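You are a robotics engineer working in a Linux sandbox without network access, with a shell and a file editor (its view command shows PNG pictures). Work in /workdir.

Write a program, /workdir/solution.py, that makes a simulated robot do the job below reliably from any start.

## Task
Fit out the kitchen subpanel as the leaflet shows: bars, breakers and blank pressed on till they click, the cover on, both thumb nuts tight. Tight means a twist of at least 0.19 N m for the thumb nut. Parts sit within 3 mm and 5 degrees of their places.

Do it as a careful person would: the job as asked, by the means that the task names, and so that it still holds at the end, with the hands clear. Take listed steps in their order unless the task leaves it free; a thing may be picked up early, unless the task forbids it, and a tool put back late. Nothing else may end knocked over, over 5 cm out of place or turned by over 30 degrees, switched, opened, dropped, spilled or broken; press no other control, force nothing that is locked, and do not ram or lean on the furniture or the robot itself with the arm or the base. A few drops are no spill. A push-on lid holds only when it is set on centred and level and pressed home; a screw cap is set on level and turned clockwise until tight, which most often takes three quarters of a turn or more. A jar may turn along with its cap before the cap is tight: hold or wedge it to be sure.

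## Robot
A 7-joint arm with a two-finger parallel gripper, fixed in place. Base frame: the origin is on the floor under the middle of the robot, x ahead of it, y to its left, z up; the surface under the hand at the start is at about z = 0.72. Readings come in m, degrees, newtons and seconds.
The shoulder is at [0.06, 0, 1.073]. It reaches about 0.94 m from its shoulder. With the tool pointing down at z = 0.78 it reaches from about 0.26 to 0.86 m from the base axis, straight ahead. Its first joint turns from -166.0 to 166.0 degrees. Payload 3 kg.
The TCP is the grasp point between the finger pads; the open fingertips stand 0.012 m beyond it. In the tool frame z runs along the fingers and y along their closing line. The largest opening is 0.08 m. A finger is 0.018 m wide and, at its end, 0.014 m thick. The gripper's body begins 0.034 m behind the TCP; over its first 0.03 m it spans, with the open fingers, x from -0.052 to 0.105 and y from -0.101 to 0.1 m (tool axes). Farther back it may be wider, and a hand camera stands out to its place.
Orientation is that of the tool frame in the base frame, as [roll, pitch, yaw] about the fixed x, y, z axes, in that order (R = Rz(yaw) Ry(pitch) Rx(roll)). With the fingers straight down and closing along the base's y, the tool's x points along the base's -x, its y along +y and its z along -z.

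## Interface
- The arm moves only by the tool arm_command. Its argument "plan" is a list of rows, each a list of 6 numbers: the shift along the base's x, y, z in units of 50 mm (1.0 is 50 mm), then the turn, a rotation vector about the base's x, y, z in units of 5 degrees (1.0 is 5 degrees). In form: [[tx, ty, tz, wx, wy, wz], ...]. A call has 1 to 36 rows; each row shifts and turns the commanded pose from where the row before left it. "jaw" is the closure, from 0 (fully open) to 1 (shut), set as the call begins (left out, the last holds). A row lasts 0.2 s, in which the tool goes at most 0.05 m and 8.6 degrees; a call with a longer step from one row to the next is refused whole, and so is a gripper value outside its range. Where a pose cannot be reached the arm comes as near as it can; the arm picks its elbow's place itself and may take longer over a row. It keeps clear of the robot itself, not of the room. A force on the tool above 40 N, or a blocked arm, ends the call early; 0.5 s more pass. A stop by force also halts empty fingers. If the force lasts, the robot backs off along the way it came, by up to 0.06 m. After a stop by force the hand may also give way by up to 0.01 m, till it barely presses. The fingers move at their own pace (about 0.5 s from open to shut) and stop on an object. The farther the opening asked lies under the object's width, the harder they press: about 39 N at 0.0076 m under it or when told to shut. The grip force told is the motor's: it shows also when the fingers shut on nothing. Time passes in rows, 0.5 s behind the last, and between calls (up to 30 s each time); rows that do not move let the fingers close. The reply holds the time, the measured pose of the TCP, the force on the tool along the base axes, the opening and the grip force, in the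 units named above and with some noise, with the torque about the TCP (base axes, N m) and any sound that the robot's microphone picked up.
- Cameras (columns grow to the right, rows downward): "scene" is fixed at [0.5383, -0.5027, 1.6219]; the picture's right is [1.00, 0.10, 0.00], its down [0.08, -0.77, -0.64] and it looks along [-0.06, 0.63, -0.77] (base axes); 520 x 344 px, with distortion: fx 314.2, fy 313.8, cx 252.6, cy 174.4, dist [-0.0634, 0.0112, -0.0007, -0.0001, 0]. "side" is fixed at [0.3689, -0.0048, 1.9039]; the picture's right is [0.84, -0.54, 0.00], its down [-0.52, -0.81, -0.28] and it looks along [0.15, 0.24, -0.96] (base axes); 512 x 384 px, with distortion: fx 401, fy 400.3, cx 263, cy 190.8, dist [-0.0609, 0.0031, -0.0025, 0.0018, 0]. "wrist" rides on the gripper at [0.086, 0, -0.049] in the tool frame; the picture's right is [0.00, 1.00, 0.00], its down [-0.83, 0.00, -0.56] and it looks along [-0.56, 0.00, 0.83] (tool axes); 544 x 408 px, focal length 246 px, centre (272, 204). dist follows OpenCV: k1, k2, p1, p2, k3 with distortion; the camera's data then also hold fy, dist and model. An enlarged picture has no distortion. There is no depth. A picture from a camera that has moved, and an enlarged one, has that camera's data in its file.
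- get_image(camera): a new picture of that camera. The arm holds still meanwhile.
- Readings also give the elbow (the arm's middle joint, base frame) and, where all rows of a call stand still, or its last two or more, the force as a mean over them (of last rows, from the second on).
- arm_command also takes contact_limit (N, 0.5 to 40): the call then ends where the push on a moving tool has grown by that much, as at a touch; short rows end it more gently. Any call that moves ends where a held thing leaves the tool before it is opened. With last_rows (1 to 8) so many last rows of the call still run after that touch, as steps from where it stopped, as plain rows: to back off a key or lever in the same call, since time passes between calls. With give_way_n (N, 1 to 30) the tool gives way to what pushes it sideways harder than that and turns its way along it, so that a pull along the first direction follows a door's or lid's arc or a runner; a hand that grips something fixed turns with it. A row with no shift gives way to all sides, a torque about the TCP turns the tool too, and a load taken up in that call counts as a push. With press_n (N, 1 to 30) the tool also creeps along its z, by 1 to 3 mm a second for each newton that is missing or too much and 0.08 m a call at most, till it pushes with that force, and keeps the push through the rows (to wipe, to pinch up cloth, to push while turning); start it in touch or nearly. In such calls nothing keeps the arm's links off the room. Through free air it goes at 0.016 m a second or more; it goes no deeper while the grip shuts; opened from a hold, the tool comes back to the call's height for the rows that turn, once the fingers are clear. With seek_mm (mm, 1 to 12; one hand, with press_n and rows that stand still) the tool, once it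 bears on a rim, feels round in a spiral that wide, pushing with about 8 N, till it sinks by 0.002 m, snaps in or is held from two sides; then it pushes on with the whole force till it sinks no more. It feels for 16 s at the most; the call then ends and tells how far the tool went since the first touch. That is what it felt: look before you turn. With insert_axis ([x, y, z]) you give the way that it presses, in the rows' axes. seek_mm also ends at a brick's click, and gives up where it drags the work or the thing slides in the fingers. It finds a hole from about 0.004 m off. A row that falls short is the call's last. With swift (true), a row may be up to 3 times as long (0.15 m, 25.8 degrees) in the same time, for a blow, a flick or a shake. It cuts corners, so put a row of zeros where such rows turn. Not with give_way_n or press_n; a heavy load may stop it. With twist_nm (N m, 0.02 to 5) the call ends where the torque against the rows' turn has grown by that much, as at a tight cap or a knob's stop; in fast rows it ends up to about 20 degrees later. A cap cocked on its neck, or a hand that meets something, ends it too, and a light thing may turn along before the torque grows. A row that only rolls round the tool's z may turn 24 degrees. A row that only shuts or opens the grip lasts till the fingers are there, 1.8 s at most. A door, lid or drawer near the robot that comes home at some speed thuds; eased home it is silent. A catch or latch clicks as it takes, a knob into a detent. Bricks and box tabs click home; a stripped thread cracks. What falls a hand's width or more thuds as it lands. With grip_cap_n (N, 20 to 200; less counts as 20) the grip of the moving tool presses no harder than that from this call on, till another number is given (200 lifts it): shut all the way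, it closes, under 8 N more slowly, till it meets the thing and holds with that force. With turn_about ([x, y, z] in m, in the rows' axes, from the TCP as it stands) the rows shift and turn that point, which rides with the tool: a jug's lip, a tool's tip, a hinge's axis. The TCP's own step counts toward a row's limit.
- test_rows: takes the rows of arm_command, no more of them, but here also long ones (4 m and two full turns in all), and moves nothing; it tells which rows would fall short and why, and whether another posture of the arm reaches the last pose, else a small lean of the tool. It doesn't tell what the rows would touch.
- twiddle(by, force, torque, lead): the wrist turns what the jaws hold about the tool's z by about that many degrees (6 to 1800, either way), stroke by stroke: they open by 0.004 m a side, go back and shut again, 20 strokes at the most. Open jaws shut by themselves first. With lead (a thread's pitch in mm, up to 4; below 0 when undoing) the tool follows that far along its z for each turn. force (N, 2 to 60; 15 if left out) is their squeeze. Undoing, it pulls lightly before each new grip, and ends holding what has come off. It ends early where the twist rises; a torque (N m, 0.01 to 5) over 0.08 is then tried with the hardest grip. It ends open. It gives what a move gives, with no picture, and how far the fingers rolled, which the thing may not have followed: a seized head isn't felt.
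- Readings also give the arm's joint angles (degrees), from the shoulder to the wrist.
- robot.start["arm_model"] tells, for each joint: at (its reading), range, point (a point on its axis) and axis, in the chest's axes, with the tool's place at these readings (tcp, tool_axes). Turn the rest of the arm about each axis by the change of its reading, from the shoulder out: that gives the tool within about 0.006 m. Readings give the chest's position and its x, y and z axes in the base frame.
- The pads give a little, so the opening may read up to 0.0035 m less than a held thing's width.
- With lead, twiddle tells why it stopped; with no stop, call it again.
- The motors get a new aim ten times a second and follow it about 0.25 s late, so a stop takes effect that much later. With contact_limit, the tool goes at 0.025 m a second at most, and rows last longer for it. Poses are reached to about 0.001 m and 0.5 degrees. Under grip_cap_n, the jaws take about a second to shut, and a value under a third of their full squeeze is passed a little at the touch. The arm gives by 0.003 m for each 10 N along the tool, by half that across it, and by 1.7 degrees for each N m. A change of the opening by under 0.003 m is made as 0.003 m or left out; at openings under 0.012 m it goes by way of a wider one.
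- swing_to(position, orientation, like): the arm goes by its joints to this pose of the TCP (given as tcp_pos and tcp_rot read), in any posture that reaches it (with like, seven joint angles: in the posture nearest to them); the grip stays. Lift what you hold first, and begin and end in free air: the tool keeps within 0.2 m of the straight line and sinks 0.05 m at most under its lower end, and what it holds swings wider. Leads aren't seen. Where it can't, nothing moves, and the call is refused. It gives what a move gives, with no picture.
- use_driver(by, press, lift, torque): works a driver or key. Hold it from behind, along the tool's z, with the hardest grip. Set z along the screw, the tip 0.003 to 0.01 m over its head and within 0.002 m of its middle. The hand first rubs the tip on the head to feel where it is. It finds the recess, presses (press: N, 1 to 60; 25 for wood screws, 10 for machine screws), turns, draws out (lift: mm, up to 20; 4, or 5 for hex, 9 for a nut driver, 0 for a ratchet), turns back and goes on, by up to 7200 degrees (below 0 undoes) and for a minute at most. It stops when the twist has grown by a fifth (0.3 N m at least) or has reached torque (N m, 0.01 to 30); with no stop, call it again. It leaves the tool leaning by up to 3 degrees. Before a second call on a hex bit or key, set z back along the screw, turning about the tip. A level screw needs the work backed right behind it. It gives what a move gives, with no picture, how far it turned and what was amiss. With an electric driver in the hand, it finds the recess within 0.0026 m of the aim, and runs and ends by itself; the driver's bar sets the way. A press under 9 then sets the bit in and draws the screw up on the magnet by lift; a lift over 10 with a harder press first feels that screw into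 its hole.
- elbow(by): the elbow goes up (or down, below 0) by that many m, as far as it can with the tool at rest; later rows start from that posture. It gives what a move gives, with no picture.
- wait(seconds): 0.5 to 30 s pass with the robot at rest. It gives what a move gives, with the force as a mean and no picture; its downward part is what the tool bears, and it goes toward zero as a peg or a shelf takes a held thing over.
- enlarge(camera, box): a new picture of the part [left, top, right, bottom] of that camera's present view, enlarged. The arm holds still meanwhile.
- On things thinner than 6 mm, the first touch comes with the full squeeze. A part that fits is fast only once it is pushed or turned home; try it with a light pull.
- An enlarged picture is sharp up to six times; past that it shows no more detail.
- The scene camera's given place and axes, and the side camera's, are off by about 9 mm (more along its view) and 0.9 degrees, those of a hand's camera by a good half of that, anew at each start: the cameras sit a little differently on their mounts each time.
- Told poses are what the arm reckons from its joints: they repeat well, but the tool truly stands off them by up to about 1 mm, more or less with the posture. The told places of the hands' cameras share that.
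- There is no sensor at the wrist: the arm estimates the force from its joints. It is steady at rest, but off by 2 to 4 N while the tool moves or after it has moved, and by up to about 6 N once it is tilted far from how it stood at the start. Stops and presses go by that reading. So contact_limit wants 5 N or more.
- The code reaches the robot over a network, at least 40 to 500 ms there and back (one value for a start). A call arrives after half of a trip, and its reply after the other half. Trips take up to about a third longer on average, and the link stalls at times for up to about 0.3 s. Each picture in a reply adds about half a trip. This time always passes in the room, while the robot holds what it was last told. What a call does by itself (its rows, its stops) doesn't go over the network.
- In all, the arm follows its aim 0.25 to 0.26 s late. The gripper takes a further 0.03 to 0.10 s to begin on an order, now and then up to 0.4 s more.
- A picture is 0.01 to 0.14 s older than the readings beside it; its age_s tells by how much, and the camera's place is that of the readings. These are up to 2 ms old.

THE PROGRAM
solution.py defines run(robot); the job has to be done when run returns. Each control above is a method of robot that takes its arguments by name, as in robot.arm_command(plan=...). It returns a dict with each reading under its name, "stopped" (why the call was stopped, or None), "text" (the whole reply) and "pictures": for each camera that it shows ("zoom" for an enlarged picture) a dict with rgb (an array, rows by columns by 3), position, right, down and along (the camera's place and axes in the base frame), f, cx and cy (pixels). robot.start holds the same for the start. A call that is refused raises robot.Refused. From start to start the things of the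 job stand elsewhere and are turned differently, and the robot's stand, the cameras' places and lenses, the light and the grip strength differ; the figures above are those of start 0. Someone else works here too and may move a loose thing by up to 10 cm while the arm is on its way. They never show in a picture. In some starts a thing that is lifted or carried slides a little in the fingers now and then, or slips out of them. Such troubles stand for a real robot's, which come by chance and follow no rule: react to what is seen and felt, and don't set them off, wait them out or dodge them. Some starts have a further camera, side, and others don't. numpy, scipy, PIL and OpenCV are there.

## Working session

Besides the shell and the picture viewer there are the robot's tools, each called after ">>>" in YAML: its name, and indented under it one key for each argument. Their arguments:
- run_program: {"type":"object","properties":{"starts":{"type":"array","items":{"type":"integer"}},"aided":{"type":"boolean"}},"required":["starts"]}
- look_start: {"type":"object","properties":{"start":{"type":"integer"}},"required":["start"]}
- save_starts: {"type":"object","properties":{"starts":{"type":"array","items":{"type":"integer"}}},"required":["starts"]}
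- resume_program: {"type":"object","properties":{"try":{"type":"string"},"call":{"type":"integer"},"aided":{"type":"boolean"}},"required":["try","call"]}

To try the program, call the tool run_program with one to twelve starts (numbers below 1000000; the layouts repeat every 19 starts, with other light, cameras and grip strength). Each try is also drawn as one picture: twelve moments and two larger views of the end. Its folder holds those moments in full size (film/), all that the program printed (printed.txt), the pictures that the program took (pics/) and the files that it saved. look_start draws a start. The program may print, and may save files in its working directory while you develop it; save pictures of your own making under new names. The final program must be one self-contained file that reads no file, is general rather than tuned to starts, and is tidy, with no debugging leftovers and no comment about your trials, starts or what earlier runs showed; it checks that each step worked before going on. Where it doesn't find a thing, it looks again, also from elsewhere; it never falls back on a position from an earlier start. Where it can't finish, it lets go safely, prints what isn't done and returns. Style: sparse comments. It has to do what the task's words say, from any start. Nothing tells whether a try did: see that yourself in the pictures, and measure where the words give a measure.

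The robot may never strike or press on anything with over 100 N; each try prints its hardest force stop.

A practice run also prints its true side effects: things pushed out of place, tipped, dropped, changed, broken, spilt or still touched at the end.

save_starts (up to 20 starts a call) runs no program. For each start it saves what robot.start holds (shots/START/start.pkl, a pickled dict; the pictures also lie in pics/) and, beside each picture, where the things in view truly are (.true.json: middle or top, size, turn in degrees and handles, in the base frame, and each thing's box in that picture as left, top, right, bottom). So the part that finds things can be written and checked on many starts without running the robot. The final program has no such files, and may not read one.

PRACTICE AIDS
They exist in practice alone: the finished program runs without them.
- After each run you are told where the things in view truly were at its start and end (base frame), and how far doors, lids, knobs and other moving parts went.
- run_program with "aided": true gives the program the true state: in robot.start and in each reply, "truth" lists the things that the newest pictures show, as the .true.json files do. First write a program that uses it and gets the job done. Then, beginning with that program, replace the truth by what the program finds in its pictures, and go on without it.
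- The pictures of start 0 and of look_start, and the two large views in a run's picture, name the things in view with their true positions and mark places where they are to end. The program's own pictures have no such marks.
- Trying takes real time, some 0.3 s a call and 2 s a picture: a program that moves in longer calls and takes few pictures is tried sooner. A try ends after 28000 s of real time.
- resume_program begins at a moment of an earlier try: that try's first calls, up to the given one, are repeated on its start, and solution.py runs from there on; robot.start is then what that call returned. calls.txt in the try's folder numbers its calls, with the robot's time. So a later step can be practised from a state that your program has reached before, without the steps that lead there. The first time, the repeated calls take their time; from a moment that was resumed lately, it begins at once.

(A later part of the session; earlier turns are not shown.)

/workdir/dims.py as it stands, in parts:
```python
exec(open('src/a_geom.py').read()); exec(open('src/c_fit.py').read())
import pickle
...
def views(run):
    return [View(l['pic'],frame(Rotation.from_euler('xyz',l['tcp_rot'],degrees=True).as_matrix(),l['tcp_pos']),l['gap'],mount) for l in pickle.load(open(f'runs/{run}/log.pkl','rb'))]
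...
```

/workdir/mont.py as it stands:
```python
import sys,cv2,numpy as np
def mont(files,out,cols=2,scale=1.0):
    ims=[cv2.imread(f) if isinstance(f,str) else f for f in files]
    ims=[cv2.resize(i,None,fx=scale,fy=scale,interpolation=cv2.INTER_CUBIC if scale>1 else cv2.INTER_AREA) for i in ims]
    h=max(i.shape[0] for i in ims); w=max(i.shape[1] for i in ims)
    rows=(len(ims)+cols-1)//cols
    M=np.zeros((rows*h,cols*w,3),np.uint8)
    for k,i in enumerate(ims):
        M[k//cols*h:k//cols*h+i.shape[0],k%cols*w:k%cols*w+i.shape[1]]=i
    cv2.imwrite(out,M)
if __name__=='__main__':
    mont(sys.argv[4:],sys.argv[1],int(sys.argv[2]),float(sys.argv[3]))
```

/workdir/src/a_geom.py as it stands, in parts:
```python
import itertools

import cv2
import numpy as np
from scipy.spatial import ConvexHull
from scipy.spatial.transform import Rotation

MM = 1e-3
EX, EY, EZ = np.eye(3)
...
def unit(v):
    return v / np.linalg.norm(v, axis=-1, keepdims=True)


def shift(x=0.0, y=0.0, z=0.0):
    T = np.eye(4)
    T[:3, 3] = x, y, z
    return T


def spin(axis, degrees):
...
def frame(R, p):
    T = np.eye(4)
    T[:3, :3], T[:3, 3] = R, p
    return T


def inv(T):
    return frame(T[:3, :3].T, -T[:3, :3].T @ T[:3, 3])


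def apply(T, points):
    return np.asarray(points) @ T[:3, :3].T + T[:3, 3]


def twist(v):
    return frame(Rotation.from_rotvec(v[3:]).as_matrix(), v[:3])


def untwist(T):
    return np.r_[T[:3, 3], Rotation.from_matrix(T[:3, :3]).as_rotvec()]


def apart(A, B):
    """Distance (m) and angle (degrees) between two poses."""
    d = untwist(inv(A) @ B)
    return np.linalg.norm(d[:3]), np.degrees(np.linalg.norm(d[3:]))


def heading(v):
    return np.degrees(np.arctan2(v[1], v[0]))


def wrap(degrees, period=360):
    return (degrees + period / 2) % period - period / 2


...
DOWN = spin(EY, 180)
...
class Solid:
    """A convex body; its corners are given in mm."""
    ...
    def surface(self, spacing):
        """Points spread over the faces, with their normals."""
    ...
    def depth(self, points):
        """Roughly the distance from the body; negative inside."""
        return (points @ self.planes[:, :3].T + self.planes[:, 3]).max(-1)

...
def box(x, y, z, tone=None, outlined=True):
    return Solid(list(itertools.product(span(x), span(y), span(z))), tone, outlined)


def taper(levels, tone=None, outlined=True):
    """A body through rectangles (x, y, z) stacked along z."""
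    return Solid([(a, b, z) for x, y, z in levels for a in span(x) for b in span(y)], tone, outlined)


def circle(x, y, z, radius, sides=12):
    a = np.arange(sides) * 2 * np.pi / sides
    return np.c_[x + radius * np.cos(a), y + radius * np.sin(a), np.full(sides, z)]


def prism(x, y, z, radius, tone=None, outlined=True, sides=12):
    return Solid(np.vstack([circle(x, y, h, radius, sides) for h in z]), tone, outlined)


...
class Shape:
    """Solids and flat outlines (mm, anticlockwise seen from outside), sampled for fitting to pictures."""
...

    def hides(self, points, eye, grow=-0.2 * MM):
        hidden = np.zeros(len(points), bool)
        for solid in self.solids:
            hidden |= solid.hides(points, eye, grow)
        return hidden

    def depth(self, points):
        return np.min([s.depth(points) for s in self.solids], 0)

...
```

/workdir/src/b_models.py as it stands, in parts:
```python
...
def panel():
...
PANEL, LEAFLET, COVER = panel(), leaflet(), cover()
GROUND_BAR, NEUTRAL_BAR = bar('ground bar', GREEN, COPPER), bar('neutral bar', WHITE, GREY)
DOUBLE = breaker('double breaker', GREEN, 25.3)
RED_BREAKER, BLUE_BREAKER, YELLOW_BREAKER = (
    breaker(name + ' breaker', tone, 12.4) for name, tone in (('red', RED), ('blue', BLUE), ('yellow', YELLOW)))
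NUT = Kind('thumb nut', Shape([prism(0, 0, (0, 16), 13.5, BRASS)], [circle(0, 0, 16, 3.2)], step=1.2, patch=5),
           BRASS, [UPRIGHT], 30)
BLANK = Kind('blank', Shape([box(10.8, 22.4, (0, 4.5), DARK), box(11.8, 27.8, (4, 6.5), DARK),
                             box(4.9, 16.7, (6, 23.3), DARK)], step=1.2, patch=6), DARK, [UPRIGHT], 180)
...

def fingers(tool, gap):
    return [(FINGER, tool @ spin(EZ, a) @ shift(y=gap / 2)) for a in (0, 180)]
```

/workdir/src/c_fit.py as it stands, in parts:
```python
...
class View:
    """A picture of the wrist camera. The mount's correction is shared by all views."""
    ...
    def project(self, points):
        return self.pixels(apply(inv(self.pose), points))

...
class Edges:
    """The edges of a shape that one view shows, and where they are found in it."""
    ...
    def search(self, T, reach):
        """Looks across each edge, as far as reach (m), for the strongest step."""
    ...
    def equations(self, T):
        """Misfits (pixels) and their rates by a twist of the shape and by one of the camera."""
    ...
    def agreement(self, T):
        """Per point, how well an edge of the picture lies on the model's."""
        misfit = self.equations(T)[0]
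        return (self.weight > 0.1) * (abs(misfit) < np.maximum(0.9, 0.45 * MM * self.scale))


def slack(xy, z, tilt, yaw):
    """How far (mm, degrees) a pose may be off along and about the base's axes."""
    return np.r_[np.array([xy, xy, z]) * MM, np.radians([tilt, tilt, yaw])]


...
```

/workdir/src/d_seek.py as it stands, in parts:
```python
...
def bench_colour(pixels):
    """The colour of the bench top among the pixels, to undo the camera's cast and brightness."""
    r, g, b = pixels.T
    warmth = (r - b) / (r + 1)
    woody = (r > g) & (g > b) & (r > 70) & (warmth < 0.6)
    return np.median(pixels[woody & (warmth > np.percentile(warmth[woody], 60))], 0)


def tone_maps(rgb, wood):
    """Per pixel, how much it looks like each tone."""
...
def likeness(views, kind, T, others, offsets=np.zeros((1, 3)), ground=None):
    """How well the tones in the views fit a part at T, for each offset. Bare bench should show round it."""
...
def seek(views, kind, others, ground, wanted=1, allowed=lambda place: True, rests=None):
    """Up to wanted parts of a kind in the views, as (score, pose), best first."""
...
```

View /workdir/v/a.png

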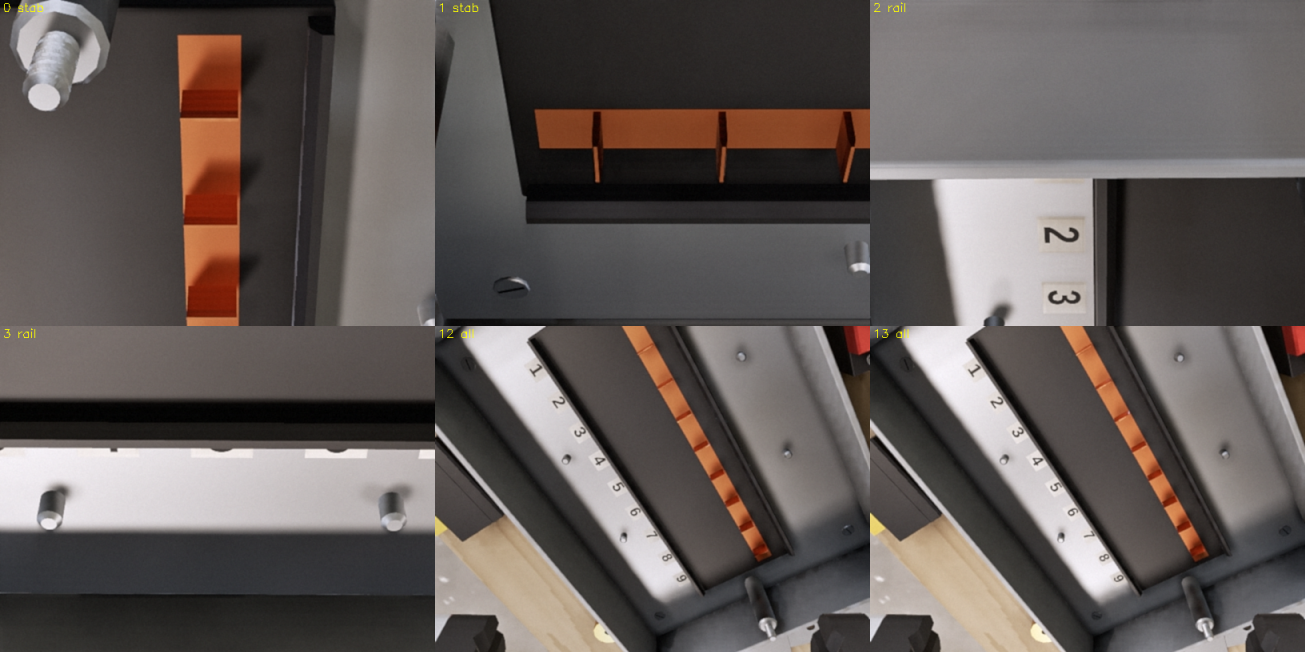

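```bash
cd /workdir && python3 - <<'E'
import re
p='src/a_geom.py'; s=open(p).read()
s=s.replace("import itertools\n","import functools\nimport itertools\n",1)
s=s.replace('''    def hides(self, points, eye, grow=-0.2 * MM):
        hidden''','''    @functools.cached_property
    def cloud(self):
        """Points all over the shape, for keeping clear of it."""
        points = [p for s in self.solids for p, _ in s.surface(12 * MM)]
        for a, b, *_ in (e for s in self.solids for e in s.edges()):
            points += list(np.linspace(a, b, int(np.linalg.norm(b - a) / (6 * MM)) + 2))
        return np.unique(np.round(points, 4), axis=0)

    def distance(self, points, most):
        """Roughly how near the points come, up to most."""
        points = points[((points > self.lo - most) & (points < self.hi + most)).all(1)]
        return min(most, self.depth(points).min()) if len(points) else most

    def hides(self, points, eye, grow=-0.2 * MM):
        hidden''',1)
open(p,'w').write(s)
p='src/b_models.py'; s=open(p).read()
s=s.replace('''

def fingers(tool, gap):''','''PALM = Shape([taper([(23, 102, -34), (33, 104, -50), (33, 104, -100)]), box((-54, -25), 17, (-80, -36)),
              Solid([(x, y, z) for x, z in ((97, -41), (113, -65), (92, -81), (25, -85), (25, -55)) for y in (-15, 15)]),
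              prism(0, 0, (-170, -100), 48, sides=8), box(35, (0, 96), (-150, -100))], step=50)


def fingers(tool, gap):''',1)
open(p,'w').write(s)
p='src/c_fit.py'; s=open(p).read()
s+='''

def calibrate(views, shape, T):
    """Fits the camera's mount and a fixed shape's pose together; each view may be off a little besides."""
    mount, start, told = views[0].mount, T, [v.told for v in views]
    sizes = [slack(30, 3, 0.05, 10), slack(5, 5, 0.7, 0.7)] + [slack(0.5, 0.5, 0.08, 0.08)] * len(views)
    prior = np.diag(np.concatenate(sizes) ** -2.0) * 30
    for reach in (12, 8, 5, 3, 2, 1.2, 0.8, 0.6):
        edges = [Edges(v, shape, T, ()) for v in views]
        for _ in range(4):
            off = [inv(start) @ T, mount] + [inv(U) @ v.told for U, v in zip(told, views)]
            H, g = prior.copy(), -prior @ np.concatenate([untwist(U) for U in off])
            for i, e in enumerate(edges):
                if len(e.index) > 8:
                    e.search(T, reach * MM)
                    misfit, weight, J, C = e.equations(T)
                    A = np.zeros((len(misfit), len(g)))
                    A[:, :12], A[:, 12 + 6 * i:18 + 6 * i] = np.c_[J, C], C
                    H += A.T @ (A * weight[:, None])
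                    g += A.T @ (weight * misfit)
            steps = [twist(v) for v in np.linalg.solve(H, g).reshape(-1, 6)]
            T, mount[:] = T @ steps[0], mount @ steps[1]
            for view, step in zip(views, steps[2:]):
                view.told = view.told @ step
    return T, np.concatenate([e.agreement(T) for e in edges if len(e.index) > 8]).mean()
'''
open(p,'w').write(s)
E
cat > src/e_arm.py <<'E'


# ---------------------------------------------------------------- the arm

OPEN, SHUT = 0.08, 0.0


class Trouble(Exception):
    """A step that did not work out."""


class Linkage:
    """The arm's joints. Postures are sought with the elbow on top."""

    def __init__(self, reading):
        model = reading['arm_model']
        chest = frame(np.array(reading['chest axes']).T, reading['chest position'])
        self.at, self.points = np.array(model['at']), apply(chest, model['point'])
        self.axes = unit(np.array(model['axis']) @ chest[:3, :3].T)
        self.tool = chest @ frame(Rotation.from_matrix(np.array(model['tool_axes']).T).as_matrix(), model['tcp'])
        self.shoulder = self.points[0]
        self.limits = np.array(model['range']) + np.array([[8], [8], [0], [5], [10], [10], [14]]) * [1, -1]
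        self.limits[3, 0], self.limits[5, 0] = 36, 8

    def forward(self, q):
        """Tool poses, joint places and joint axes for rows of joint angles."""
        q = np.atleast_2d(q)
        T, points, axes = np.tile(np.eye(4), (len(q), 1, 1)), [], []
        for point, axis, angle in zip(self.points, self.axes, np.radians(q - self.at).T):
            points.append(T[:, :3, :3] @ point + T[:, :3, 3])
            axes.append(T[:, :3, :3] @ axis)
            K = np.cross(np.eye(3), axis)
            step = np.tile(np.eye(4), (len(q), 1, 1))
            step[:, :3, :3] += np.sin(angle)[:, None, None] * K + (1 - np.cos(angle))[:, None, None] * (K @ K)
            step[:, :3, 3] = point - step[:, :3, :3] @ point
            T = T @ step
        return T @ self.tool, np.stack(points, 1), np.stack(axes, 1)

    def solve(self, poses):
        """Joint angles for tool poses, and which of the poses they reach."""
        poses = np.reshape(poses, (-1, 4, 4))
        bearing = heading((poses[:, :3, 3] - 0.2 * poses[:, :3, 2] - self.shoulder).T)
        q = np.tile([0.0, 20, 0, 110, 0, 55, 0], (len(poses), 1))
        q[:, 0], q[:, 6] = bearing, wrap(bearing - heading(poses[:, :3, 1].T) + 135) - 45
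        for _ in range(25):
            tool, points, axes = self.forward(q)
            turn = Rotation.from_matrix(poses[:, :3, :3] @ tool[:, :3, :3].transpose(0, 2, 1)).as_rotvec()
            error = np.c_[poses[:, :3, 3] - tool[:, :3, 3], 0.3 * turn]
            J = np.concatenate([np.cross(axes, tool[:, None, :3, 3] - points), 0.3 * axes], 2)
            J[:, 2] = 0
            step = J @ np.linalg.solve(J.transpose(0, 2, 1) @ J + 2e-4 * np.eye(6), error[..., None])
            q = (q + np.degrees(step[..., 0]).clip(-20, 20)).clip(*self.limits.T)
        return q, np.linalg.norm(error, axis=1) < 0.5 * MM

    def bearing(self, point):
        return heading(point - self.shoulder)


class Arm:
    """The robot's controls, in terms of tool poses."""

    def __init__(self, robot):
        self.robot, self.linkage, self.mount = robot, Linkage(robot.start), np.eye(4)
        self.note(robot.start)
        picture = robot.start['pictures']['wrist']
        self.camera = inv(self.tool) @ View(picture, self.tool, self.gap, self.mount).told
        self.frame_size = np.array(picture['rgb'].shape[1::-1])
        self.focal = picture['f']

    def note(self, reply):
        self.reply = reply
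        self.tool = frame(Rotation.from_euler('xyz', reply['tcp_rot'], degrees=True).as_matrix(), reply['tcp_pos'])
        self.q, self.gap = np.array(reply['joint angles']), reply['finger_gap']
        self.force = np.array(reply.get('mean force', reply['wrist_force']))
        return reply['stopped']

    def follow(self, poses, stride=0.035, turn=7.0, rest=0, **options):
        """Goes through the poses in straight lines. Gives the reason if it is stopped."""
        rows, last = [], self.tool
        for T in poses:
            move = T[:3, 3] - last[:3, 3]
            swing = Rotation.from_matrix(T[:3, :3] @ last[:3, :3].T).as_rotvec(degrees=True)
            count = int(max(np.linalg.norm(move) / stride, np.linalg.norm(swing) / turn)) + 1
            rows += [np.r_[move / 0.05 / count, swing / 5 / count].tolist()] * count
            last = T
        rows += [[0.0] * 6] * rest
        for i in range(0, len(rows), 36):
            if self.note(self.robot.arm_command(plan=rows[i:i + 36], **options)):
                break
        return self.reply['stopped']

    def hold_still(self, rows=3, **options):
        return self.note(self.robot.arm_command(plan=[[0.0] * 6] * rows, **options))

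    def jaws(self, gap, **options):
        self.hold_still(3, jaw=float(np.clip(1 - gap / OPEN, 0, 1)), **options)

    def gaze(self, target, distance, yaw, tilt=0.0, roll=0.0):
        """The tool pose from which the camera looks at target."""
        T = spin(EZ, yaw) @ spin(EY, tilt) @ spin(EX, roll) @ DOWN
        return shift(*(target - apply(T @ self.camera, [0, 0, distance]))) @ T

    def view(self, around=None):
        """A picture; enlarged to just hold the points around, if these are given."""
        zoom = 1.0
        if around is not None:
            local = apply(inv(self.tool @ self.camera @ self.mount), around)
            uv = (self.focal * local[:, :2] / local[:, 2:].clip(0.01) + self.frame_size / 2).clip(0, self.frame_size)
            zoom = min(4.0, (self.frame_size / (np.ptp(uv, axis=0) + 1)).min())
        if zoom < 1.2:
            picture = self.robot.get_image(camera='wrist')['pictures']['wrist']
        else:
            half = self.frame_size / zoom / 2
            middle = ((uv.min(0) + uv.max(0)) / 2).clip(half, self.frame_size - half)
            corners = np.r_[middle - half, middle + half].round().astype(int).tolist()
            picture = self.robot.enlarge(camera='wrist', box=corners)['pictures']['zoom']
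        return View(picture, self.tool, self.gap, self.mount)
E
cat > devvis.py <<'E'
for f in sorted(__import__('glob').glob('/workdir/src/[a-y]_*.py')): exec(compile(open(f).read(),f,'exec'))
import pickle,glob,json,time
from mont import mont
def load(run,mount=None):
    mount=np.eye(4) if mount is None else mount
    return [View(l['pic'],frame(Rotation.from_euler('xyz',l['tcp_rot'],degrees=True).as_matrix(),l['tcp_pos']),l['gap'],mount) for l in pickle.load(open(f'runs/{run}/log.pkl','rb'))]
def startview(s):
    d=pickle.load(open(f'shots/{s}/start.pkl','rb')); return View(d['pictures']['wrist'],frame(Rotation.from_euler('xyz',d['tcp_rot'],degrees=True).as_matrix(),d['tcp_pos']),0.08,np.eye(4))
PAL=np.array([[90,70,40],[0,0,0],[255,0,0],[0,80,255],[0,220,0],[255,255,0],[255,120,0],[255,0,255],[255,255,255],[140,140,140]],np.uint8)
def tonepic(v):
    m=v.maps*[.8,1,1,1,1,1.02,1,1,1.05,.9]; o=PAL[m.argmax(2)]; o[m.max(2)<0.4]=(0,160,160); return o[:,:,::-1].copy()
def draw(v,items,s=2):
    im=cv2.resize(v.rgb.astype(np.uint8)[:,:,::-1],None,fx=s,fy=s,interpolation=cv2.INTER_CUBIC)
    for sh,T in items:
        e=Edges(v,sh,T,[])
        if len(e.index)<3: continue
        for p in v.project(apply(T,sh.points[e.index])): cv2.circle(im,tuple(((p+0.5)*s*8-4).astype(int)),5,(255,255,0),-1,cv2.LINE_AA,3)
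    return im
def tw(T): return (untwist(T)*[1e3,1e3,1e3,57.3,57.3,57.3]).round(2)
np.set_printoptions(suppress=True,linewidth=160,precision=4)
E
python3 - <<'E'
exec(open('/workdir/devvis.py').read())
d=pickle.load(open('shots/0/start.pkl','rb')); L=Linkage(d)
log=pickle.load(open('runs/008_start0/log.pkl','rb'))
for l in log[::3]:
    T=frame(Rotation.from_euler('xyz',l['tcp_rot'],degrees=True).as_matrix(),l['tcp_pos'])
    F=L.forward(np.array(l['q']))[0][0]; q,ok=L.solve(T); print(tw(inv(T)@F),q[0].round(0),ok,l['q'])
t=time.time(); L.solve(T); print(time.time()-t)
t=time.time(); L.solve([T]*1000); print(time.time()-t)
for tilt in (0,-15,-30,20,40):
  rs=np.arange(0.15,1,0.005); q,ok=L.solve([shift(0.06+r,0,0.735)@spin(EY,tilt)@DOWN for r in rs]); print(tilt,rs[ok].min(),rs[ok].max(),ok.sum()*0.005)
print([len(k.bulk.cloud) for k in (PANEL,LEAFLET,COVER,DOUBLE,RED_BREAKER,GROUND_BAR,NUT,BLANK)])
E
```

```text
[-0.27  0.3  -0.31 -0.09 -0.02  0.06] [ 41.  20.   0. 126.  -0.  34.  85.] [ True] [49.1, 20.3, -8.3, 126.4, 5.1, 33.8, 81.9]
[-0.22  0.12  0.37  0.05  0.01 -0.06] [  29.   22.    0.  120.   -4.   47. -194.] [ True] [98.5, 98.9, -95.0, 113.4, 87.7, 102.9, 118.7]
[-0.19  0.01 -0.11  0.09  0.   -0.04] [  19.   15.    0.  136.    0.   29. -117.] [ True] [96.1, 60.5, -78.1, 130.1, 73.2, 63.0, -162.1]
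[ 0.21  0.19  0.22 -0.05 -0.05  0.03] [ 39.   7.   0. 143.  31.  23. -79.] [ True] [120.6, 66.5, -88.0, 137.1, 90.1, 76.0, -107.8]
[-0.04  0.02 -0.1   0.02 -0.01  0.07] [ 30.   7.   0. 129.  14.  41.  94.] [ True] [-46.6, 98.7, 102.4, 122.9, -86.1, 96.4, -208.6]
[0.34 0.11 0.04 0.01 0.02 0.  ] [  44.   13.    0.  142.   37.   25. -110.] [ True] [-46.0, 77.6, 79.1, 137.5, -81.0, 60.4, -32.8]
[-0.07 -0.13 -0.13  0.02 -0.04  0.02] [ 25.  -9.   0. 169.  33.  15. -86.] [False] [26.7, -8.9, -1.7, 170.4, 32.4, 14.8, -86.0]
[ 0.01 -0.31 -0.07  0.01  0.01 -0.  ] [ 1. 34.  0. 96.  0. 50. 46.] [ True] [12.9, 35.0, -13.4, 95.5, 10.1, 50.4, 40.3]
0.010606527328491211
0.14815282821655273
0 0.4500000000000003 0.7900000000000006 0.34500000000000003
-15 0.6500000000000005 0.8350000000000006 0.19
-30 0.8050000000000006 0.8650000000000007 0.065
20 0.22500000000000006 0.7150000000000005 0.495
40 0.15 0.6400000000000005 0.495
[5244, 4530, 2036, 444, 322, 256, 92, 220]
```

```bash
cd /workdir && python3 - <<'E'
p='src/a_geom.py'; s=open(p).read()
s=s.replace("from scipy.spatial import ConvexHull\n","from scipy.spatial import ConvexHull, cKDTree\n",1)
open(p,'w').write(s)
p='src/e_arm.py'; s=open(p).read()
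s=s.replace('''        self.limits = np.array(model['range']) + np.array([[8], [8], [0], [5], [10], [10], [14]]) * [1, -1]
        self.limits[3, 0], self.limits[5, 0] = 36, 8
''','''        self.limits = np.array(model['range']) + np.array([[8], [8], [110], [4], [60], [8], [14]]) * [1, -1]
        self.limits[3, 0] = 36
''')
s=s.replace('''            J[:, 2] = 0
''','''            J[:, 2] *= 0.5
''')
s=s.replace('''            q = (q + np.degrees(step[..., 0]).clip(-20, 20)).clip(*self.limits.T)''','''            step[:, 2] *= 0.5
            q = (q + np.degrees(step[..., 0]).clip(-12, 12)).clip(*self.limits.T)''')
s=s.replace('''    def hold_still(self''','''    def swing(self, goal, posture):
        """Goes to a pose with all joints turning evenly, in stages."""
        stages = int((abs(posture - self.q) / [45, 45, 45, 60, 90, 90, 170]).max()) + 1
        path = np.linspace(self.q, posture, stages + 1)[1:]
        for q, T in zip(path, list(self.linkage.forward(path)[0][:-1]) + [goal]):
            angles = Rotation.from_matrix(T[:3, :3]).as_euler('xyz', degrees=True)
            try:
                self.note(self.robot.swing_to(position=T[:3, 3].tolist(), orientation=angles.tolist(), like=q.tolist()))
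            except self.robot.Refused:
                self.follow(self.linkage.forward(np.linspace(self.q, q, 12)[1:])[0])
            if self.reply['stopped']:
                break
        return self.reply['stopped']

    def hold_still(self''')
open(p,'w').write(s)
E
cat > src/f_world.py <<'E'


# ---------------------------------------------------------------- what stands on the bench

class Thing:
    def __init__(self, kind, pose):
        self.kind, self.pose, self.fitted = kind, pose, False

    @property
    def centre(self):
        return apply(self.pose, self.kind.shape.centre)


class Obstacles:
    """Tells how much room the hand, a held part and the arm have."""

    def __init__(self, bodies, panel):
        self.points = np.vstack([apply(T, shape.cloud) for shape, T in bodies])
        self.tree, self.to_bench = cKDTree(self.points), inv(panel)

    def room(self, shape, T, most):
        near = self.points[self.tree.query_ball_point(apply(T, shape.centre), shape.radius + most)]
        return shape.distance(apply(inv(T), near), most)

    def overhead(self, shape, T):
        """Height over the bench, or distance from the wall if that is less."""
        corners = apply(self.to_bench @ T, shape.corners)
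        return min(corners[:, 2].min(), BENCH[1, 1] - corners[:, 1].max())

    def hand_room(self, tool, gap, most):
        """The fingers may come close to the bench."""
        rooms = [self.room(shape, T, most) for shape, T in fingers(tool, gap) + [(PALM, tool)]]
        low = min(self.overhead(shape, T) for shape, T in fingers(tool, gap))
        return min(rooms + [self.overhead(PALM, tool), most if low > MM else low - MM])

    def arm_room(self, joints):
        """For the joint places of one posture."""
        balls = np.vstack([np.linspace(joints[3], joints[4], 7), (joints[4] + joints[6]) / 2])
        local = apply(self.to_bench, balls)
        nearest = self.tree.query(balls, distance_upper_bound=0.2)[0]
        return np.min([nearest, local[:, 2], BENCH[1, 1] - local[:, 1]]) - 0.075


class Mover:
    """Knows where things are and takes the arm between them."""

    def __init__(self, robot):
        self.arm = Arm(robot)
        self.linkage = self.arm.linkage
        self.panel, self.things = None, []
        self.held, self.in_hand = None, None

    @property
    def ground(self):
        return self.panel[2, 3]

    def bodies(self, *without):
        rest = [t for t in self.things if t is not self.held and t not in without]
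        return [(PANEL.bulk, self.panel)] + [(t.kind.bulk, t.pose) for t in rest]

    def obstacles(self, *without):
        return Obstacles(self.bodies(*without), self.panel)

    def is_clear(self, obstacles, tool, joints, margin):
        if self.held:
            shape, T = self.held.kind.bulk, tool @ self.in_hand
            if min(obstacles.room(shape, T, margin), obstacles.overhead(shape, T)) < margin:
                return False
        return obstacles.hand_room(tool, self.arm.gap, margin) >= margin and obstacles.arm_room(joints) >= margin

    def over(self, T, height):
        """A reachable pose above T, with its posture."""
        out = unit((T[:3, 3] - self.linkage.shoulder) * [1, 1, 0])
        lift = max(0.0, self.ground + height - T[2, 3])
        poses = [shift(*(lift * EZ + d * lift * out)) @ T for d in (0, 0.2, -0.2, 0.45, -0.45, 0.8, -0.8)]
        postures, reached = self.linkage.solve(poses)
        return (poses[reached.argmax()], postures[reached.argmax()]) if reached.any() else (None, None)

    def travel(self, goal):
        """Up, across and down to goal, no higher than is needed."""
        arm, obstacles = self.arm, self.obstacles()
        for height in (0.0, 0.10, 0.13, 0.16, 0.19, 0.23, 0.28, 0.34, 0.40, 0.46):
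            (start, first), (end, last) = self.over(arm.tool, height), self.over(goal, height)
            if start is None or end is None:
                continue
            rises = apart(start, arm.tool)[0] > MM
            first = first if rises else arm.q
            path = np.linspace(first, last, int(abs(last - first).max() / 3) + 2)
            tools, joints, _ = self.linkage.forward(path)
            if all(self.is_clear(obstacles, T, j, 0.022) for T, j in zip(tools, joints)):
                stopped = rises and arm.follow([start])
                stopped = stopped or arm.swing(end, last)
                stopped = stopped or (apart(arm.tool, goal)[0] > 1.5 * MM and arm.follow([goal]))
                if stopped or apart(arm.tool, goal)[0] > 5 * MM:
                    raise Trouble(f'the arm did not arrive ({stopped})')
                return
        raise Trouble('no free way')
E
cat > src/g_look.py <<'E'


# ---------------------------------------------------------------- looking

class Looker(Mover):
    """Finds the panel and the parts."""

    def view(self, around=None):
        view = self.arm.view(around)
        view.maps = tone_maps(view.rgb, self.wood)
        return view

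    def sweep(self, height, tilt):
        """Pictures of all that lies before the robot, taken from well above it."""
        arm, views = self.arm, []
        bearings = [-75, -45, -15, 15, 45, 75, 100]
        for bearing in bearings[::-1] if self.linkage.bearing(arm.tool[:3, 3]) > 12 else bearings:
            T = spin(EZ, bearing) @ spin(EY, tilt) @ DOWN
            eye = self.linkage.shoulder + apply(spin(EZ, bearing), [0.42, 0, height])
            T[:3, 3] = eye - apply(T, arm.camera[:3, 3])
            arm.swing(T, self.linkage.solve(T)[0][0])
            views.append(arm.view())
        self.wood = bench_colour(np.vstack([v.rgb.reshape(-1, 3) for v in views]))
        for view in views:
            view.maps = tone_maps(view.rgb, self.wood)
        return views

    def panel_views(self):
        """Close views of the panel from several sides."""
        middle, front = apply(self.panel, [0, 0, 0.03]), heading(self.panel[:3, 1])
        ways = [(-120, 0, 0), (-85, 25, 0), (-45, -8, 12), (0, 32, 0), (0, -12, 0), (45, 5, -15), (85, 25, 0), (125, 0, 0)]
        poses = [self.arm.gaze(middle, 0.25, front + yaw, tilt, roll) for yaw, tilt, roll in ways]
        views = []
        for T, reached in zip(poses, self.linkage.solve(poses)[1]):
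            if reached:
                self.travel(T)
                views.append(self.view(apply(self.panel, PANEL.shape.corners)))
        return views
E
cat > build.sh <<'E'
#!/bin/bash
# usage: build.sh [tail.py]  -> solution.py
cd /workdir; cat src/[a-y]_*.py ${1:-src/z_run.py} ${@:2} > solution.py; python3 -m py_compile solution.py && wc -l solution.py
E
chmod +x build.sh
cat > x_survey.py <<'E'

import pickle,time
def dump(name,views,**k):
    pickle.dump(dict(views=[dict(rgb=v.rgb.astype(np.uint8),f=v.f,middle=v.middle,told=v.told,tool=v.tool,gap=v.gap) for v in views],**k),open(name+'.pkl','wb'))
def run(robot):
    j=Looker(robot); t0=time.time()
    V=j.sweep(0.15,12)
    f=seek(V,PANEL,[],0.72,2); print([round(x[0],2) for x in f]); j.panel=f[0][1]; P0=j.panel
    W=j.panel_views(); dump('raw',V+W,n=len(V),panel=P0,wood=j.wood)
    j.panel,a=calibrate(W,PANEL.shape,j.panel)
    print('cal',len(W),round(a,2),(untwist(j.arm.mount)*[1e3,1e3,1e3,57.3,57.3,57.3]).round(1),(j.panel[:3,3]*1e3).round(1),round(heading(j.panel[:,0]),2),np.round(apart(P0,j.panel),3))
    S=[]
    for x,y in [(-.42,0),(-.36,.26),(0,.24),(0,-.05),(.36,.26),(.42,0)]:
        p=apply(j.panel,[x,y,0]); b=j.linkage.bearing(p)
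        c=[j.arm.gaze(p,0.42/np.cos(np.radians(34-t)),b,t) for t in (34,28,22,16,10,4)]
        ok=j.linkage.solve(c)[1]
        if ok.any():
            T=c[ok.argmax()]; j.arm.swing(*j.over(j.arm.tool,0.32)); j.arm.swing(T,j.linkage.solve(T)[0][0]); S.append(j.view())
    dump('survey',V+W+S,n=(len(V),len(W),len(S)),panel=j.panel,wood=j.wood,mount=j.arm.mount,start={k:v for k,v in robot.start.items() if k!='pictures'})
    print(len(S),round(time.time()-t0),j.arm.reply['t'])
E
./build.sh x_survey.py; python3 - <<'E'
exec(open('/workdir/devvis.py').read())
d=pickle.load(open('shots/0/start.pkl','rb')); L=Linkage(d)
for tilt,roll in ((0,0),(-15,0),(-30,0),(20,0),(45,0),(-45,0),(0,45)):
  rs=np.arange(0.15,1,0.005); q,ok=L.solve([shift(0.06+r,0,0.735)@spin(EX,roll)@spin(EY,tilt)@DOWN for r in rs]); print(tilt,roll,rs[ok].min(),rs[ok].max(),ok.sum()*0.005)
print(q[ok][::10].round())
E
```

```text
889 solution.py
0 0 0.28500000000000014 0.7900000000000006 0.51
-15 0 0.38500000000000023 0.8350000000000006 0.455
-30 0 0.5750000000000004 0.8650000000000007 0.295
20 0 0.22000000000000006 0.7150000000000005 0.5
45 0 0.15 0.6200000000000004 0.47500000000000003
-45 0 0.7350000000000005 0.8750000000000007 0.145
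0 45 0.155 0.7650000000000006 0.615
[[ -35.   22.    8.  170.   74.   38. -105.]
 [ -28.   22.    6.  164.   74.   41.  -98.]
 [ -24.   24.    6.  158.   72.   42.  -92.]
 [ -24.   26.    8.  152.   69.   43.  -85.]
 [ -28.   29.   13.  145.   64.   42.  -78.]
 [ -32.   32.   18.  138.   58.   41.  -70.]
 [ -36.   37.   23.  131.   50.   40.  -62.]
 [ -35.   42.   24.  122.   45.   41.  -55.]
 [ -32.   46.   23.  113.   41.   44.  -50.]
 [ -28.   51.   20.  102.   39.   48.  -45.]
 [ -24.   57.   18.   89.   37.   53.  -40.]
 [ -21.   65.   16.   73.   35.   59.  -35.]
 [ -16.   77.   14.   49.   32.   68.  -28.]]
```

>>> run_program:
  starts: [0,1,2,3]

```text
start 0: the program ran to its end; ended at 64 s after 48 calls; force stops 0; side effects: none; picture: runs/009_start0/film.png
truly, at the start (base frame, m): subpanel cover middle [0.798, 0.002, 0.737], turned -57.0 degrees; neutral bar middle [0.277, 0.646, 0.728], turned -178.0 degrees; ground bar middle [0.174, 0.471, 0.728], turned -140.0 degrees; double breaker middle [0.545, 0.647, 0.745], turned -55.0 degrees; red breaker middle [0.62, 0.386, 0.754], turned 37.0 degrees; blue breaker middle [0.455, 0.519, 0.732], turned 157.0 degrees; yellow breaker middle [0.375, 0.183, 0.732], turned -106.0 degrees; yellow breaker middle [0.573, 0.489, 0.732], turned 165.0 degrees; red breaker middle [0.133, 0.593, 0.732], turned 142.0 degrees; blue breaker middle [0.256, 0.349, 0.732], turned -147.0 degrees; thumb nut middle [0.188, 0.385, 0.728], turned 110.0 degrees; thumb nut middle [0.53, 0.075, 0.728], turned -146.0 degrees; filler blank middle [0.368, 0.381, 0.732], turned 126.0 degrees
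truly, at the end (base frame, m): subpanel cover middle [0.798, 0.002, 0.737], turned -57.0 degrees; neutral bar middle [0.277, 0.646, 0.728], turned -178.0 degrees; ground bar middle [0.174, 0.471, 0.728], turned -140.0 degrees; double breaker middle [0.545, 0.647, 0.745], turned -55.0 degrees; red breaker middle [0.62, 0.386, 0.754], turned 37.0 degrees; blue breaker middle [0.455, 0.519, 0.732], turned 157.0 degrees; yellow breaker middle [0.375, 0.183, 0.732], turned -106.0 degrees; yellow breaker middle [0.573, 0.489, 0.732], turned 165.0 degrees; red breaker middle [0.133, 0.593, 0.732], turned 142.0 degrees; blue breaker middle [0.256, 0.349, 0.732], turned -147.0 degrees; thumb nut middle [0.188, 0.385, 0.728], turned 110.0 degrees; thumb nut middle [0.53, 0.075, 0.728], turned -146.0 degrees; filler blank middle [0.368, 0.381, 0.732], turned 126.0 degrees
[np.float64(0.64)]
cal 7 0.84 [-0.6  0.1 -0.9 -0.7 -0.4  0. ] [544.3 260.4 719.6] -44.76 [0.007 0.104]
5 57 63.3

start 1: the program ran to its end; ended at 94 s after 50 calls; force stops 0; side effects: none; picture: runs/009_start1/film.png
truly, at the start (base frame, m): subpanel cover middle [0.604, -0.311, 0.737], turned -8.0 degrees; neutral bar middle [0.416, 0.361, 0.728], turned -6.0 degrees; ground bar middle [0.632, 0.406, 0.728], turned 122.0 degrees; double breaker middle [0.74, 0.396, 0.745], turned -64.0 degrees; red breaker middle [0.71, 0.274, 0.732], turned -117.0 degrees; blue breaker middle [0.487, 0.438, 0.732], turned 112.0 degrees; yellow breaker middle [0.33, 0.525, 0.732], turned -132.0 degrees; yellow breaker middle [0.591, 0.298, 0.732], turned 23.0 degrees; red breaker middle [0.518, 0.583, 0.732], turned 58.0 degrees; blue breaker middle [0.341, 0.125, 0.732], turned -82.0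 degrees; thumb nut middle [0.321, 0.236, 0.728], turned -142.0 degrees; thumb nut middle [0.397, -0.147, 0.728], turned -41.0 degrees; filler blank middle [0.414, 0.269, 0.732], turned 125.0 degrees
truly, at the end (base frame, m): subpanel cover middle [0.604, -0.311, 0.737], turned -8.0 degrees; neutral bar middle [0.416, 0.361, 0.728], turned -6.0 degrees; ground bar middle [0.632, 0.406, 0.728], turned 122.0 degrees; double breaker middle [0.74, 0.396, 0.745], turned -64.0 degrees; red breaker middle [0.71, 0.274, 0.732], turned -117.0 degrees; blue breaker middle [0.487, 0.438, 0.732], turned 112.0 degrees; yellow breaker middle [0.33, 0.525, 0.732], turned -132.0 degrees; yellow breaker middle [0.591, 0.298, 0.732], turned 23.0 degrees; red breaker middle [0.518, 0.583, 0.732], turned 58.0 degrees; blue breaker middle [0.341, 0.125, 0.732], turned -82.0 degrees; thumb nut middle [0.321, 0.236, 0.728], turned -142.0 degrees; thumb nut middle [0.397, -0.147, 0.728], turned -41.0 degrees; filler blank middle [0.414, 0.269, 0.732], turned 125.0 degrees
[np.float64(0.64)]
cal 7 0.86 [ 3.9  8.1  2.2  0.2 -0.2  0.5] [519.7  49.7 720. ] -90.15 [0.007 0.367]
6 70 93.3

start 2: the program ran to its end; ended at 67 s after 49 calls; force stops 0; side effects: none; picture: runs/009_start2/film.png
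truly, at the start (base frame, m): subpanel cover middle [0.599, -0.238, 0.737], turned 52.0 degrees; neutral bar middle [0.635, 0.335, 0.728], turned 158.0 degrees; ground bar middle [0.457, 0.679, 0.728], turned 113.0 degrees; double breaker middle [0.612, 0.403, 0.745], turned 110.0 degrees; red breaker middle [0.346, 0.3, 0.732], turned -175.0 degrees; blue breaker middle [0.487, 0.473, 0.732], turned 179.0 degrees; yellow breaker middle [0.368, 0.541, 0.732], turned 38.0 degrees; yellow breaker middle [0.336, 0.166, 0.732], turned 84.0 degrees; red breaker middle [0.621, 0.514, 0.732], turned -18.0 degrees; blue breaker middle [0.35, 0.434, 0.732], turned -76.0 degrees; thumb nut middle [0.489, 0.373, 0.728], turned -180.0 degrees; thumb nut middle [0.685, 0.235, 0.728], turned 105.0 degrees; filler blank middle [0.606, 0.639, 0.732], turned 143.0 degrees
truly, at the end (base frame, m): subpanel cover middle [0.599, -0.238, 0.737], turned 52.0 degrees; neutral bar middle [0.635, 0.335, 0.728], turned 158.0 degrees; ground bar middle [0.457, 0.679, 0.728], turned 113.0 degrees; double breaker middle [0.612, 0.403, 0.745], turned 110.0 degrees; red breaker middle [0.346, 0.3, 0.732], turned -175.0 degrees; blue breaker middle [0.487, 0.473, 0.732], turned 179.0 degrees; yellow breaker middle [0.368, 0.541, 0.732], turned 38.0 degrees; yellow breaker middle [0.336, 0.166, 0.732], turned 84.0 degrees; red breaker middle [0.621, 0.514, 0.732], turned -18.0 degrees; blue breaker middle [0.35, 0.434, 0.732], turned -76.0 degrees; thumb nut middle [0.489, 0.373, 0.728], turned -180.0 degrees; thumb nut middle [0.685, 0.235, 0.728], turned 105.0 degrees; filler blank middle [0.606, 0.639, 0.732], turned 143.0 degrees
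[np.float64(0.68), np.float64(0.65)]
cal 7 0.86 [-0.3  2.6 -3.8 -0.   0.5  0.1] [519.5 150.3 720.1] -90.0 [0.01  0.156]
6 57 66.4

start 3: the program ran to its end; ended at 65 s after 49 calls; force stops 0; side effects: none; picture: runs/009_start3/film.png
truly, at the start (base frame, m): subpanel cover middle [0.158, -0.606, 0.737], turned 53.0 degrees; neutral bar middle [0.556, 0.013, 0.728], turned -86.0 degrees; ground bar middle [0.683, -0.074, 0.728], turned -23.0 degrees; double breaker middle [0.673, -0.361, 0.745], turned -117.0 degrees; red breaker middle [0.411, -0.132, 0.754], turned 136.0 degrees; blue breaker middle [0.647, 0.142, 0.732], turned 107.0 degrees; yellow breaker middle [0.554, -0.218, 0.754], turned 35.0 degrees; yellow breaker middle [0.879, -0.138, 0.732], turned -91.0 degrees; red breaker middle [0.581, -0.115, 0.732], turned -1.0 degrees; blue breaker middle [0.779, 0.038, 0.732], turned 116.0 degrees; thumb nut middle [0.465, -0.009, 0.728], turned -49.0 degrees; thumb nut middle [0.198, -0.282, 0.728], turned 151.0 degrees; filler blank middle [0.625, -0.283, 0.732], turned 56.0 degrees
truly, at the end (base frame, m): subpanel cover middle [0.158, -0.606, 0.737], turned 53.0 degrees; neutral bar middle [0.556, 0.013, 0.728], turned -86.0 degrees; ground bar middle [0.683, -0.074, 0.728], turned -23.0 degrees; double breaker middle [0.673, -0.361, 0.745], turned -117.0 degrees; red breaker middle [0.411, -0.132, 0.754], turned 136.0 degrees; blue breaker middle [0.647, 0.142, 0.732], turned 107.0 degrees; yellow breaker middle [0.554, -0.218, 0.754], turned 35.0 degrees; yellow breaker middle [0.879, -0.138, 0.732], turned -91.0 degrees; red breaker middle [0.581, -0.115, 0.732], turned -1.0 degrees; blue breaker middle [0.779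, 0.038, 0.732], turned 116.0 degrees; thumb nut middle [0.465, -0.009, 0.728], turned -49.0 degrees; thumb nut middle [0.198, -0.282, 0.728], turned 151.0 degrees; filler blank middle [0.625, -0.283, 0.732], turned 56.0 degrees
[np.float64(0.51)]
cal 7 0.52 [-2.4  1.8 -7.9 -0.1  0.2 -0.2] [ 424.2 -311.2  720.6] -135.11 [0.001 0.083]
6 60 65.0
```

```bash
cd /workdir && cat >> devvis.py <<'E'
def mkview(d,mount):
    v=View.__new__(View); v.rgb=d['rgb'].astype(np.float32); v.smooth=cv2.GaussianBlur(np.sqrt(v.rgb+8)*16,(0,0),0.8)
    v.f,v.middle,v.told,v.tool,v.gap=d['f'],d['middle'],d['told'],d['tool'],d['gap']; v.mount=mount; v.size=np.array(v.rgb.shape[1::-1]); v.maps=None; return v
def survey(path):
    d=pickle.load(open(path,'rb')); V=[mkview(x,d['mount']) for x in d['views']]
    for v in V: v.maps=tone_maps(v.rgb,d['wood'])
    return V,d
def bgr(v): return v.rgb.astype(np.uint8)[:,:,::-1].copy()
E
python3 - <<'E'
exec(open('/workdir/devvis.py').read())
V,d=survey('runs/009_start3/survey.pkl'); print(d['n'])
mont([bgr(v) for v in V],'v/a.png',5,0.55)
E
```

```text
(7, 7, 6)
```

View /workdir/v/a.png

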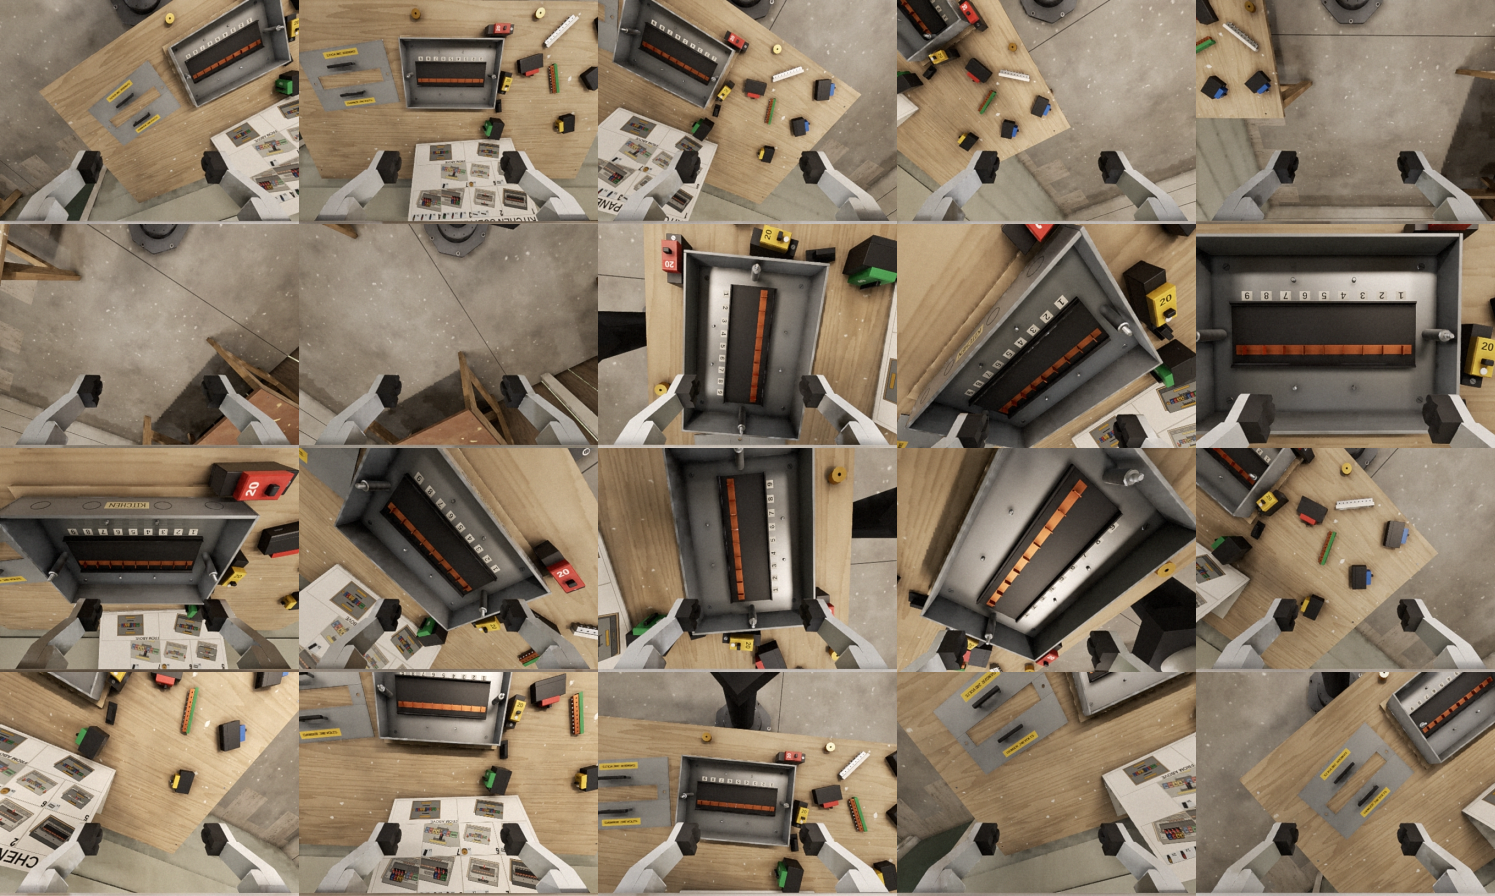

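```bash
cd /workdir && python3 - <<'E'
exec(open('/workdir/devvis.py').read())
V,d=survey('runs/009_start3/survey.pkl'); print(d['n'])
mont([draw(V[i],[(PANEL.shape,d['panel'])]) for i in (7,9)],'v/a.png',2,0.7)
E
```

```text
(7, 7, 6)
```

View /workdir/v/a.png

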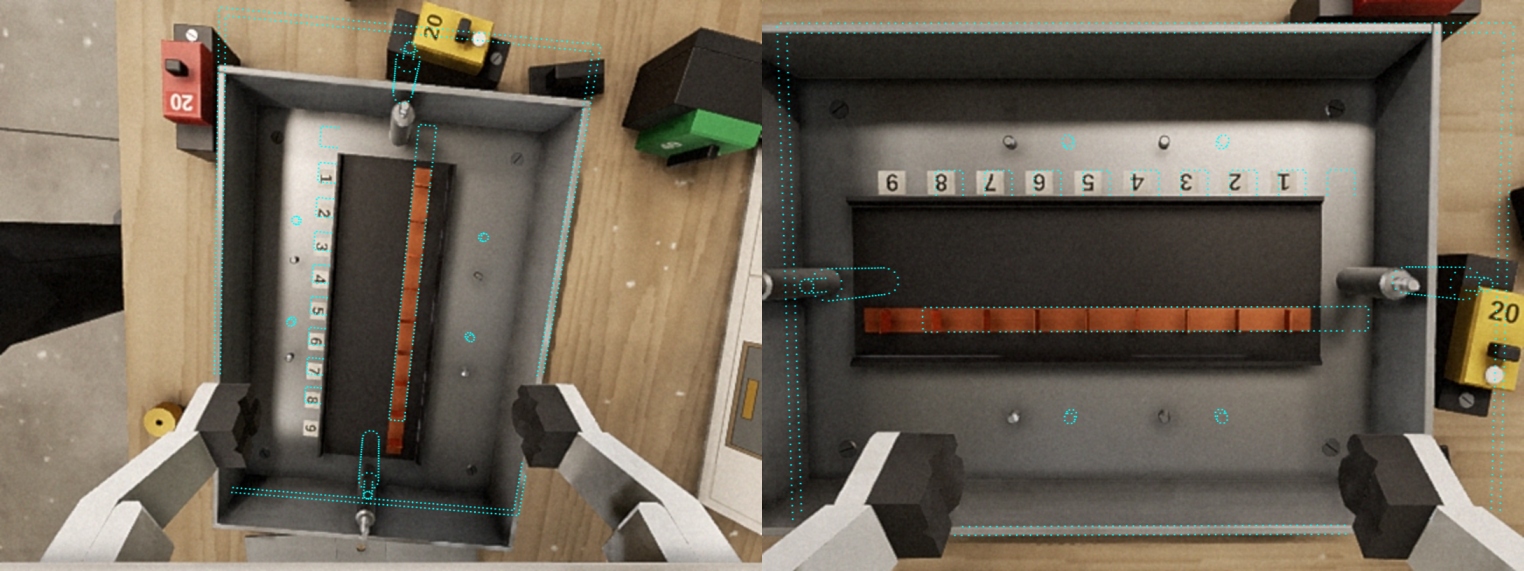

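```bash
cd /workdir && python3 - <<'E'
p='src/g_look.py'; s=open(p).read()
s+='''
    def measure_panel(self, views):
        """The row of slots repeats, so the fit is begun at several places along it."""
        guesses = [fit(views, PANEL.shape, self.panel @ shift(x=d * MM), slack(20, 5, 0.5, 5), (10, 6, 4, 3))[0]
                   for d in (0, -18, 18, -36, 36, -56, 56)]
        guesses.sort(key=lambda T: -likeness(views, PANEL, T, (), ground=T[2, 3])[0])
        told = [v.told for v in views]
        for guess in guesses:
            level = shift(*guess[:2, 3], self.ground) @ spin(EZ, heading(guess[:, 0]))
            T, agreement = calibrate(views, PANEL.shape, level)
            if agreement > 0.68:
                self.panel = T
                return True
            self.arm.mount[:] = np.eye(4)
            for view, U in zip(views, told):
                view.told = U
        return False
'''
open(p,'w').write(s)
p='x_survey.py'; s=open(p).read()
s=s.replace("j.panel,a=calibrate(W,PANEL.shape,j.panel)","a=j.measure_panel(W)")
open(p,'w').write(s)
E
python3 - <<'E'
exec(open('/workdir/devvis.py').read())
for s in range(4):
    d=pickle.load(open(f'runs/009_start{s}/raw.pkl','rb')); m=np.eye(4); V=[mkview(x,m) for x in d['views']]
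    for v in V: v.maps=tone_maps(v.rgb,d['wood'])
    j=Looker.__new__(Looker); j.panel=d['panel']; j.arm=type('A',(),{})(); j.arm.mount=m
    t=time.time(); print(j.measure_panel(V[d['n']:]),tw(m),j.panel[:3,3],heading(j.panel[:,0]),time.time()-t)
E
./build.sh x_survey.py
```

```text
True [-0.6  -0.03 -0.96 -0.7  -0.37  0.01] [0.5444 0.2605 0.7197] -44.76588291427713 3.653118371963501
True [ 3.85  8.31  2.15  0.23 -0.21  0.34] [0.5197 0.0497 0.7201] -90.0333257395871 4.616874694824219
True [-0.26  2.3  -3.85 -0.1   0.51  0.1 ] [0.5195 0.1503 0.7201] -90.03587083153883 3.518423557281494
True [-2.57  1.92 -8.03 -0.08  0.25 -0.23] [ 0.403  -0.3324  0.7207] -135.0403051080337 6.446318864822388
906 solution.py
```

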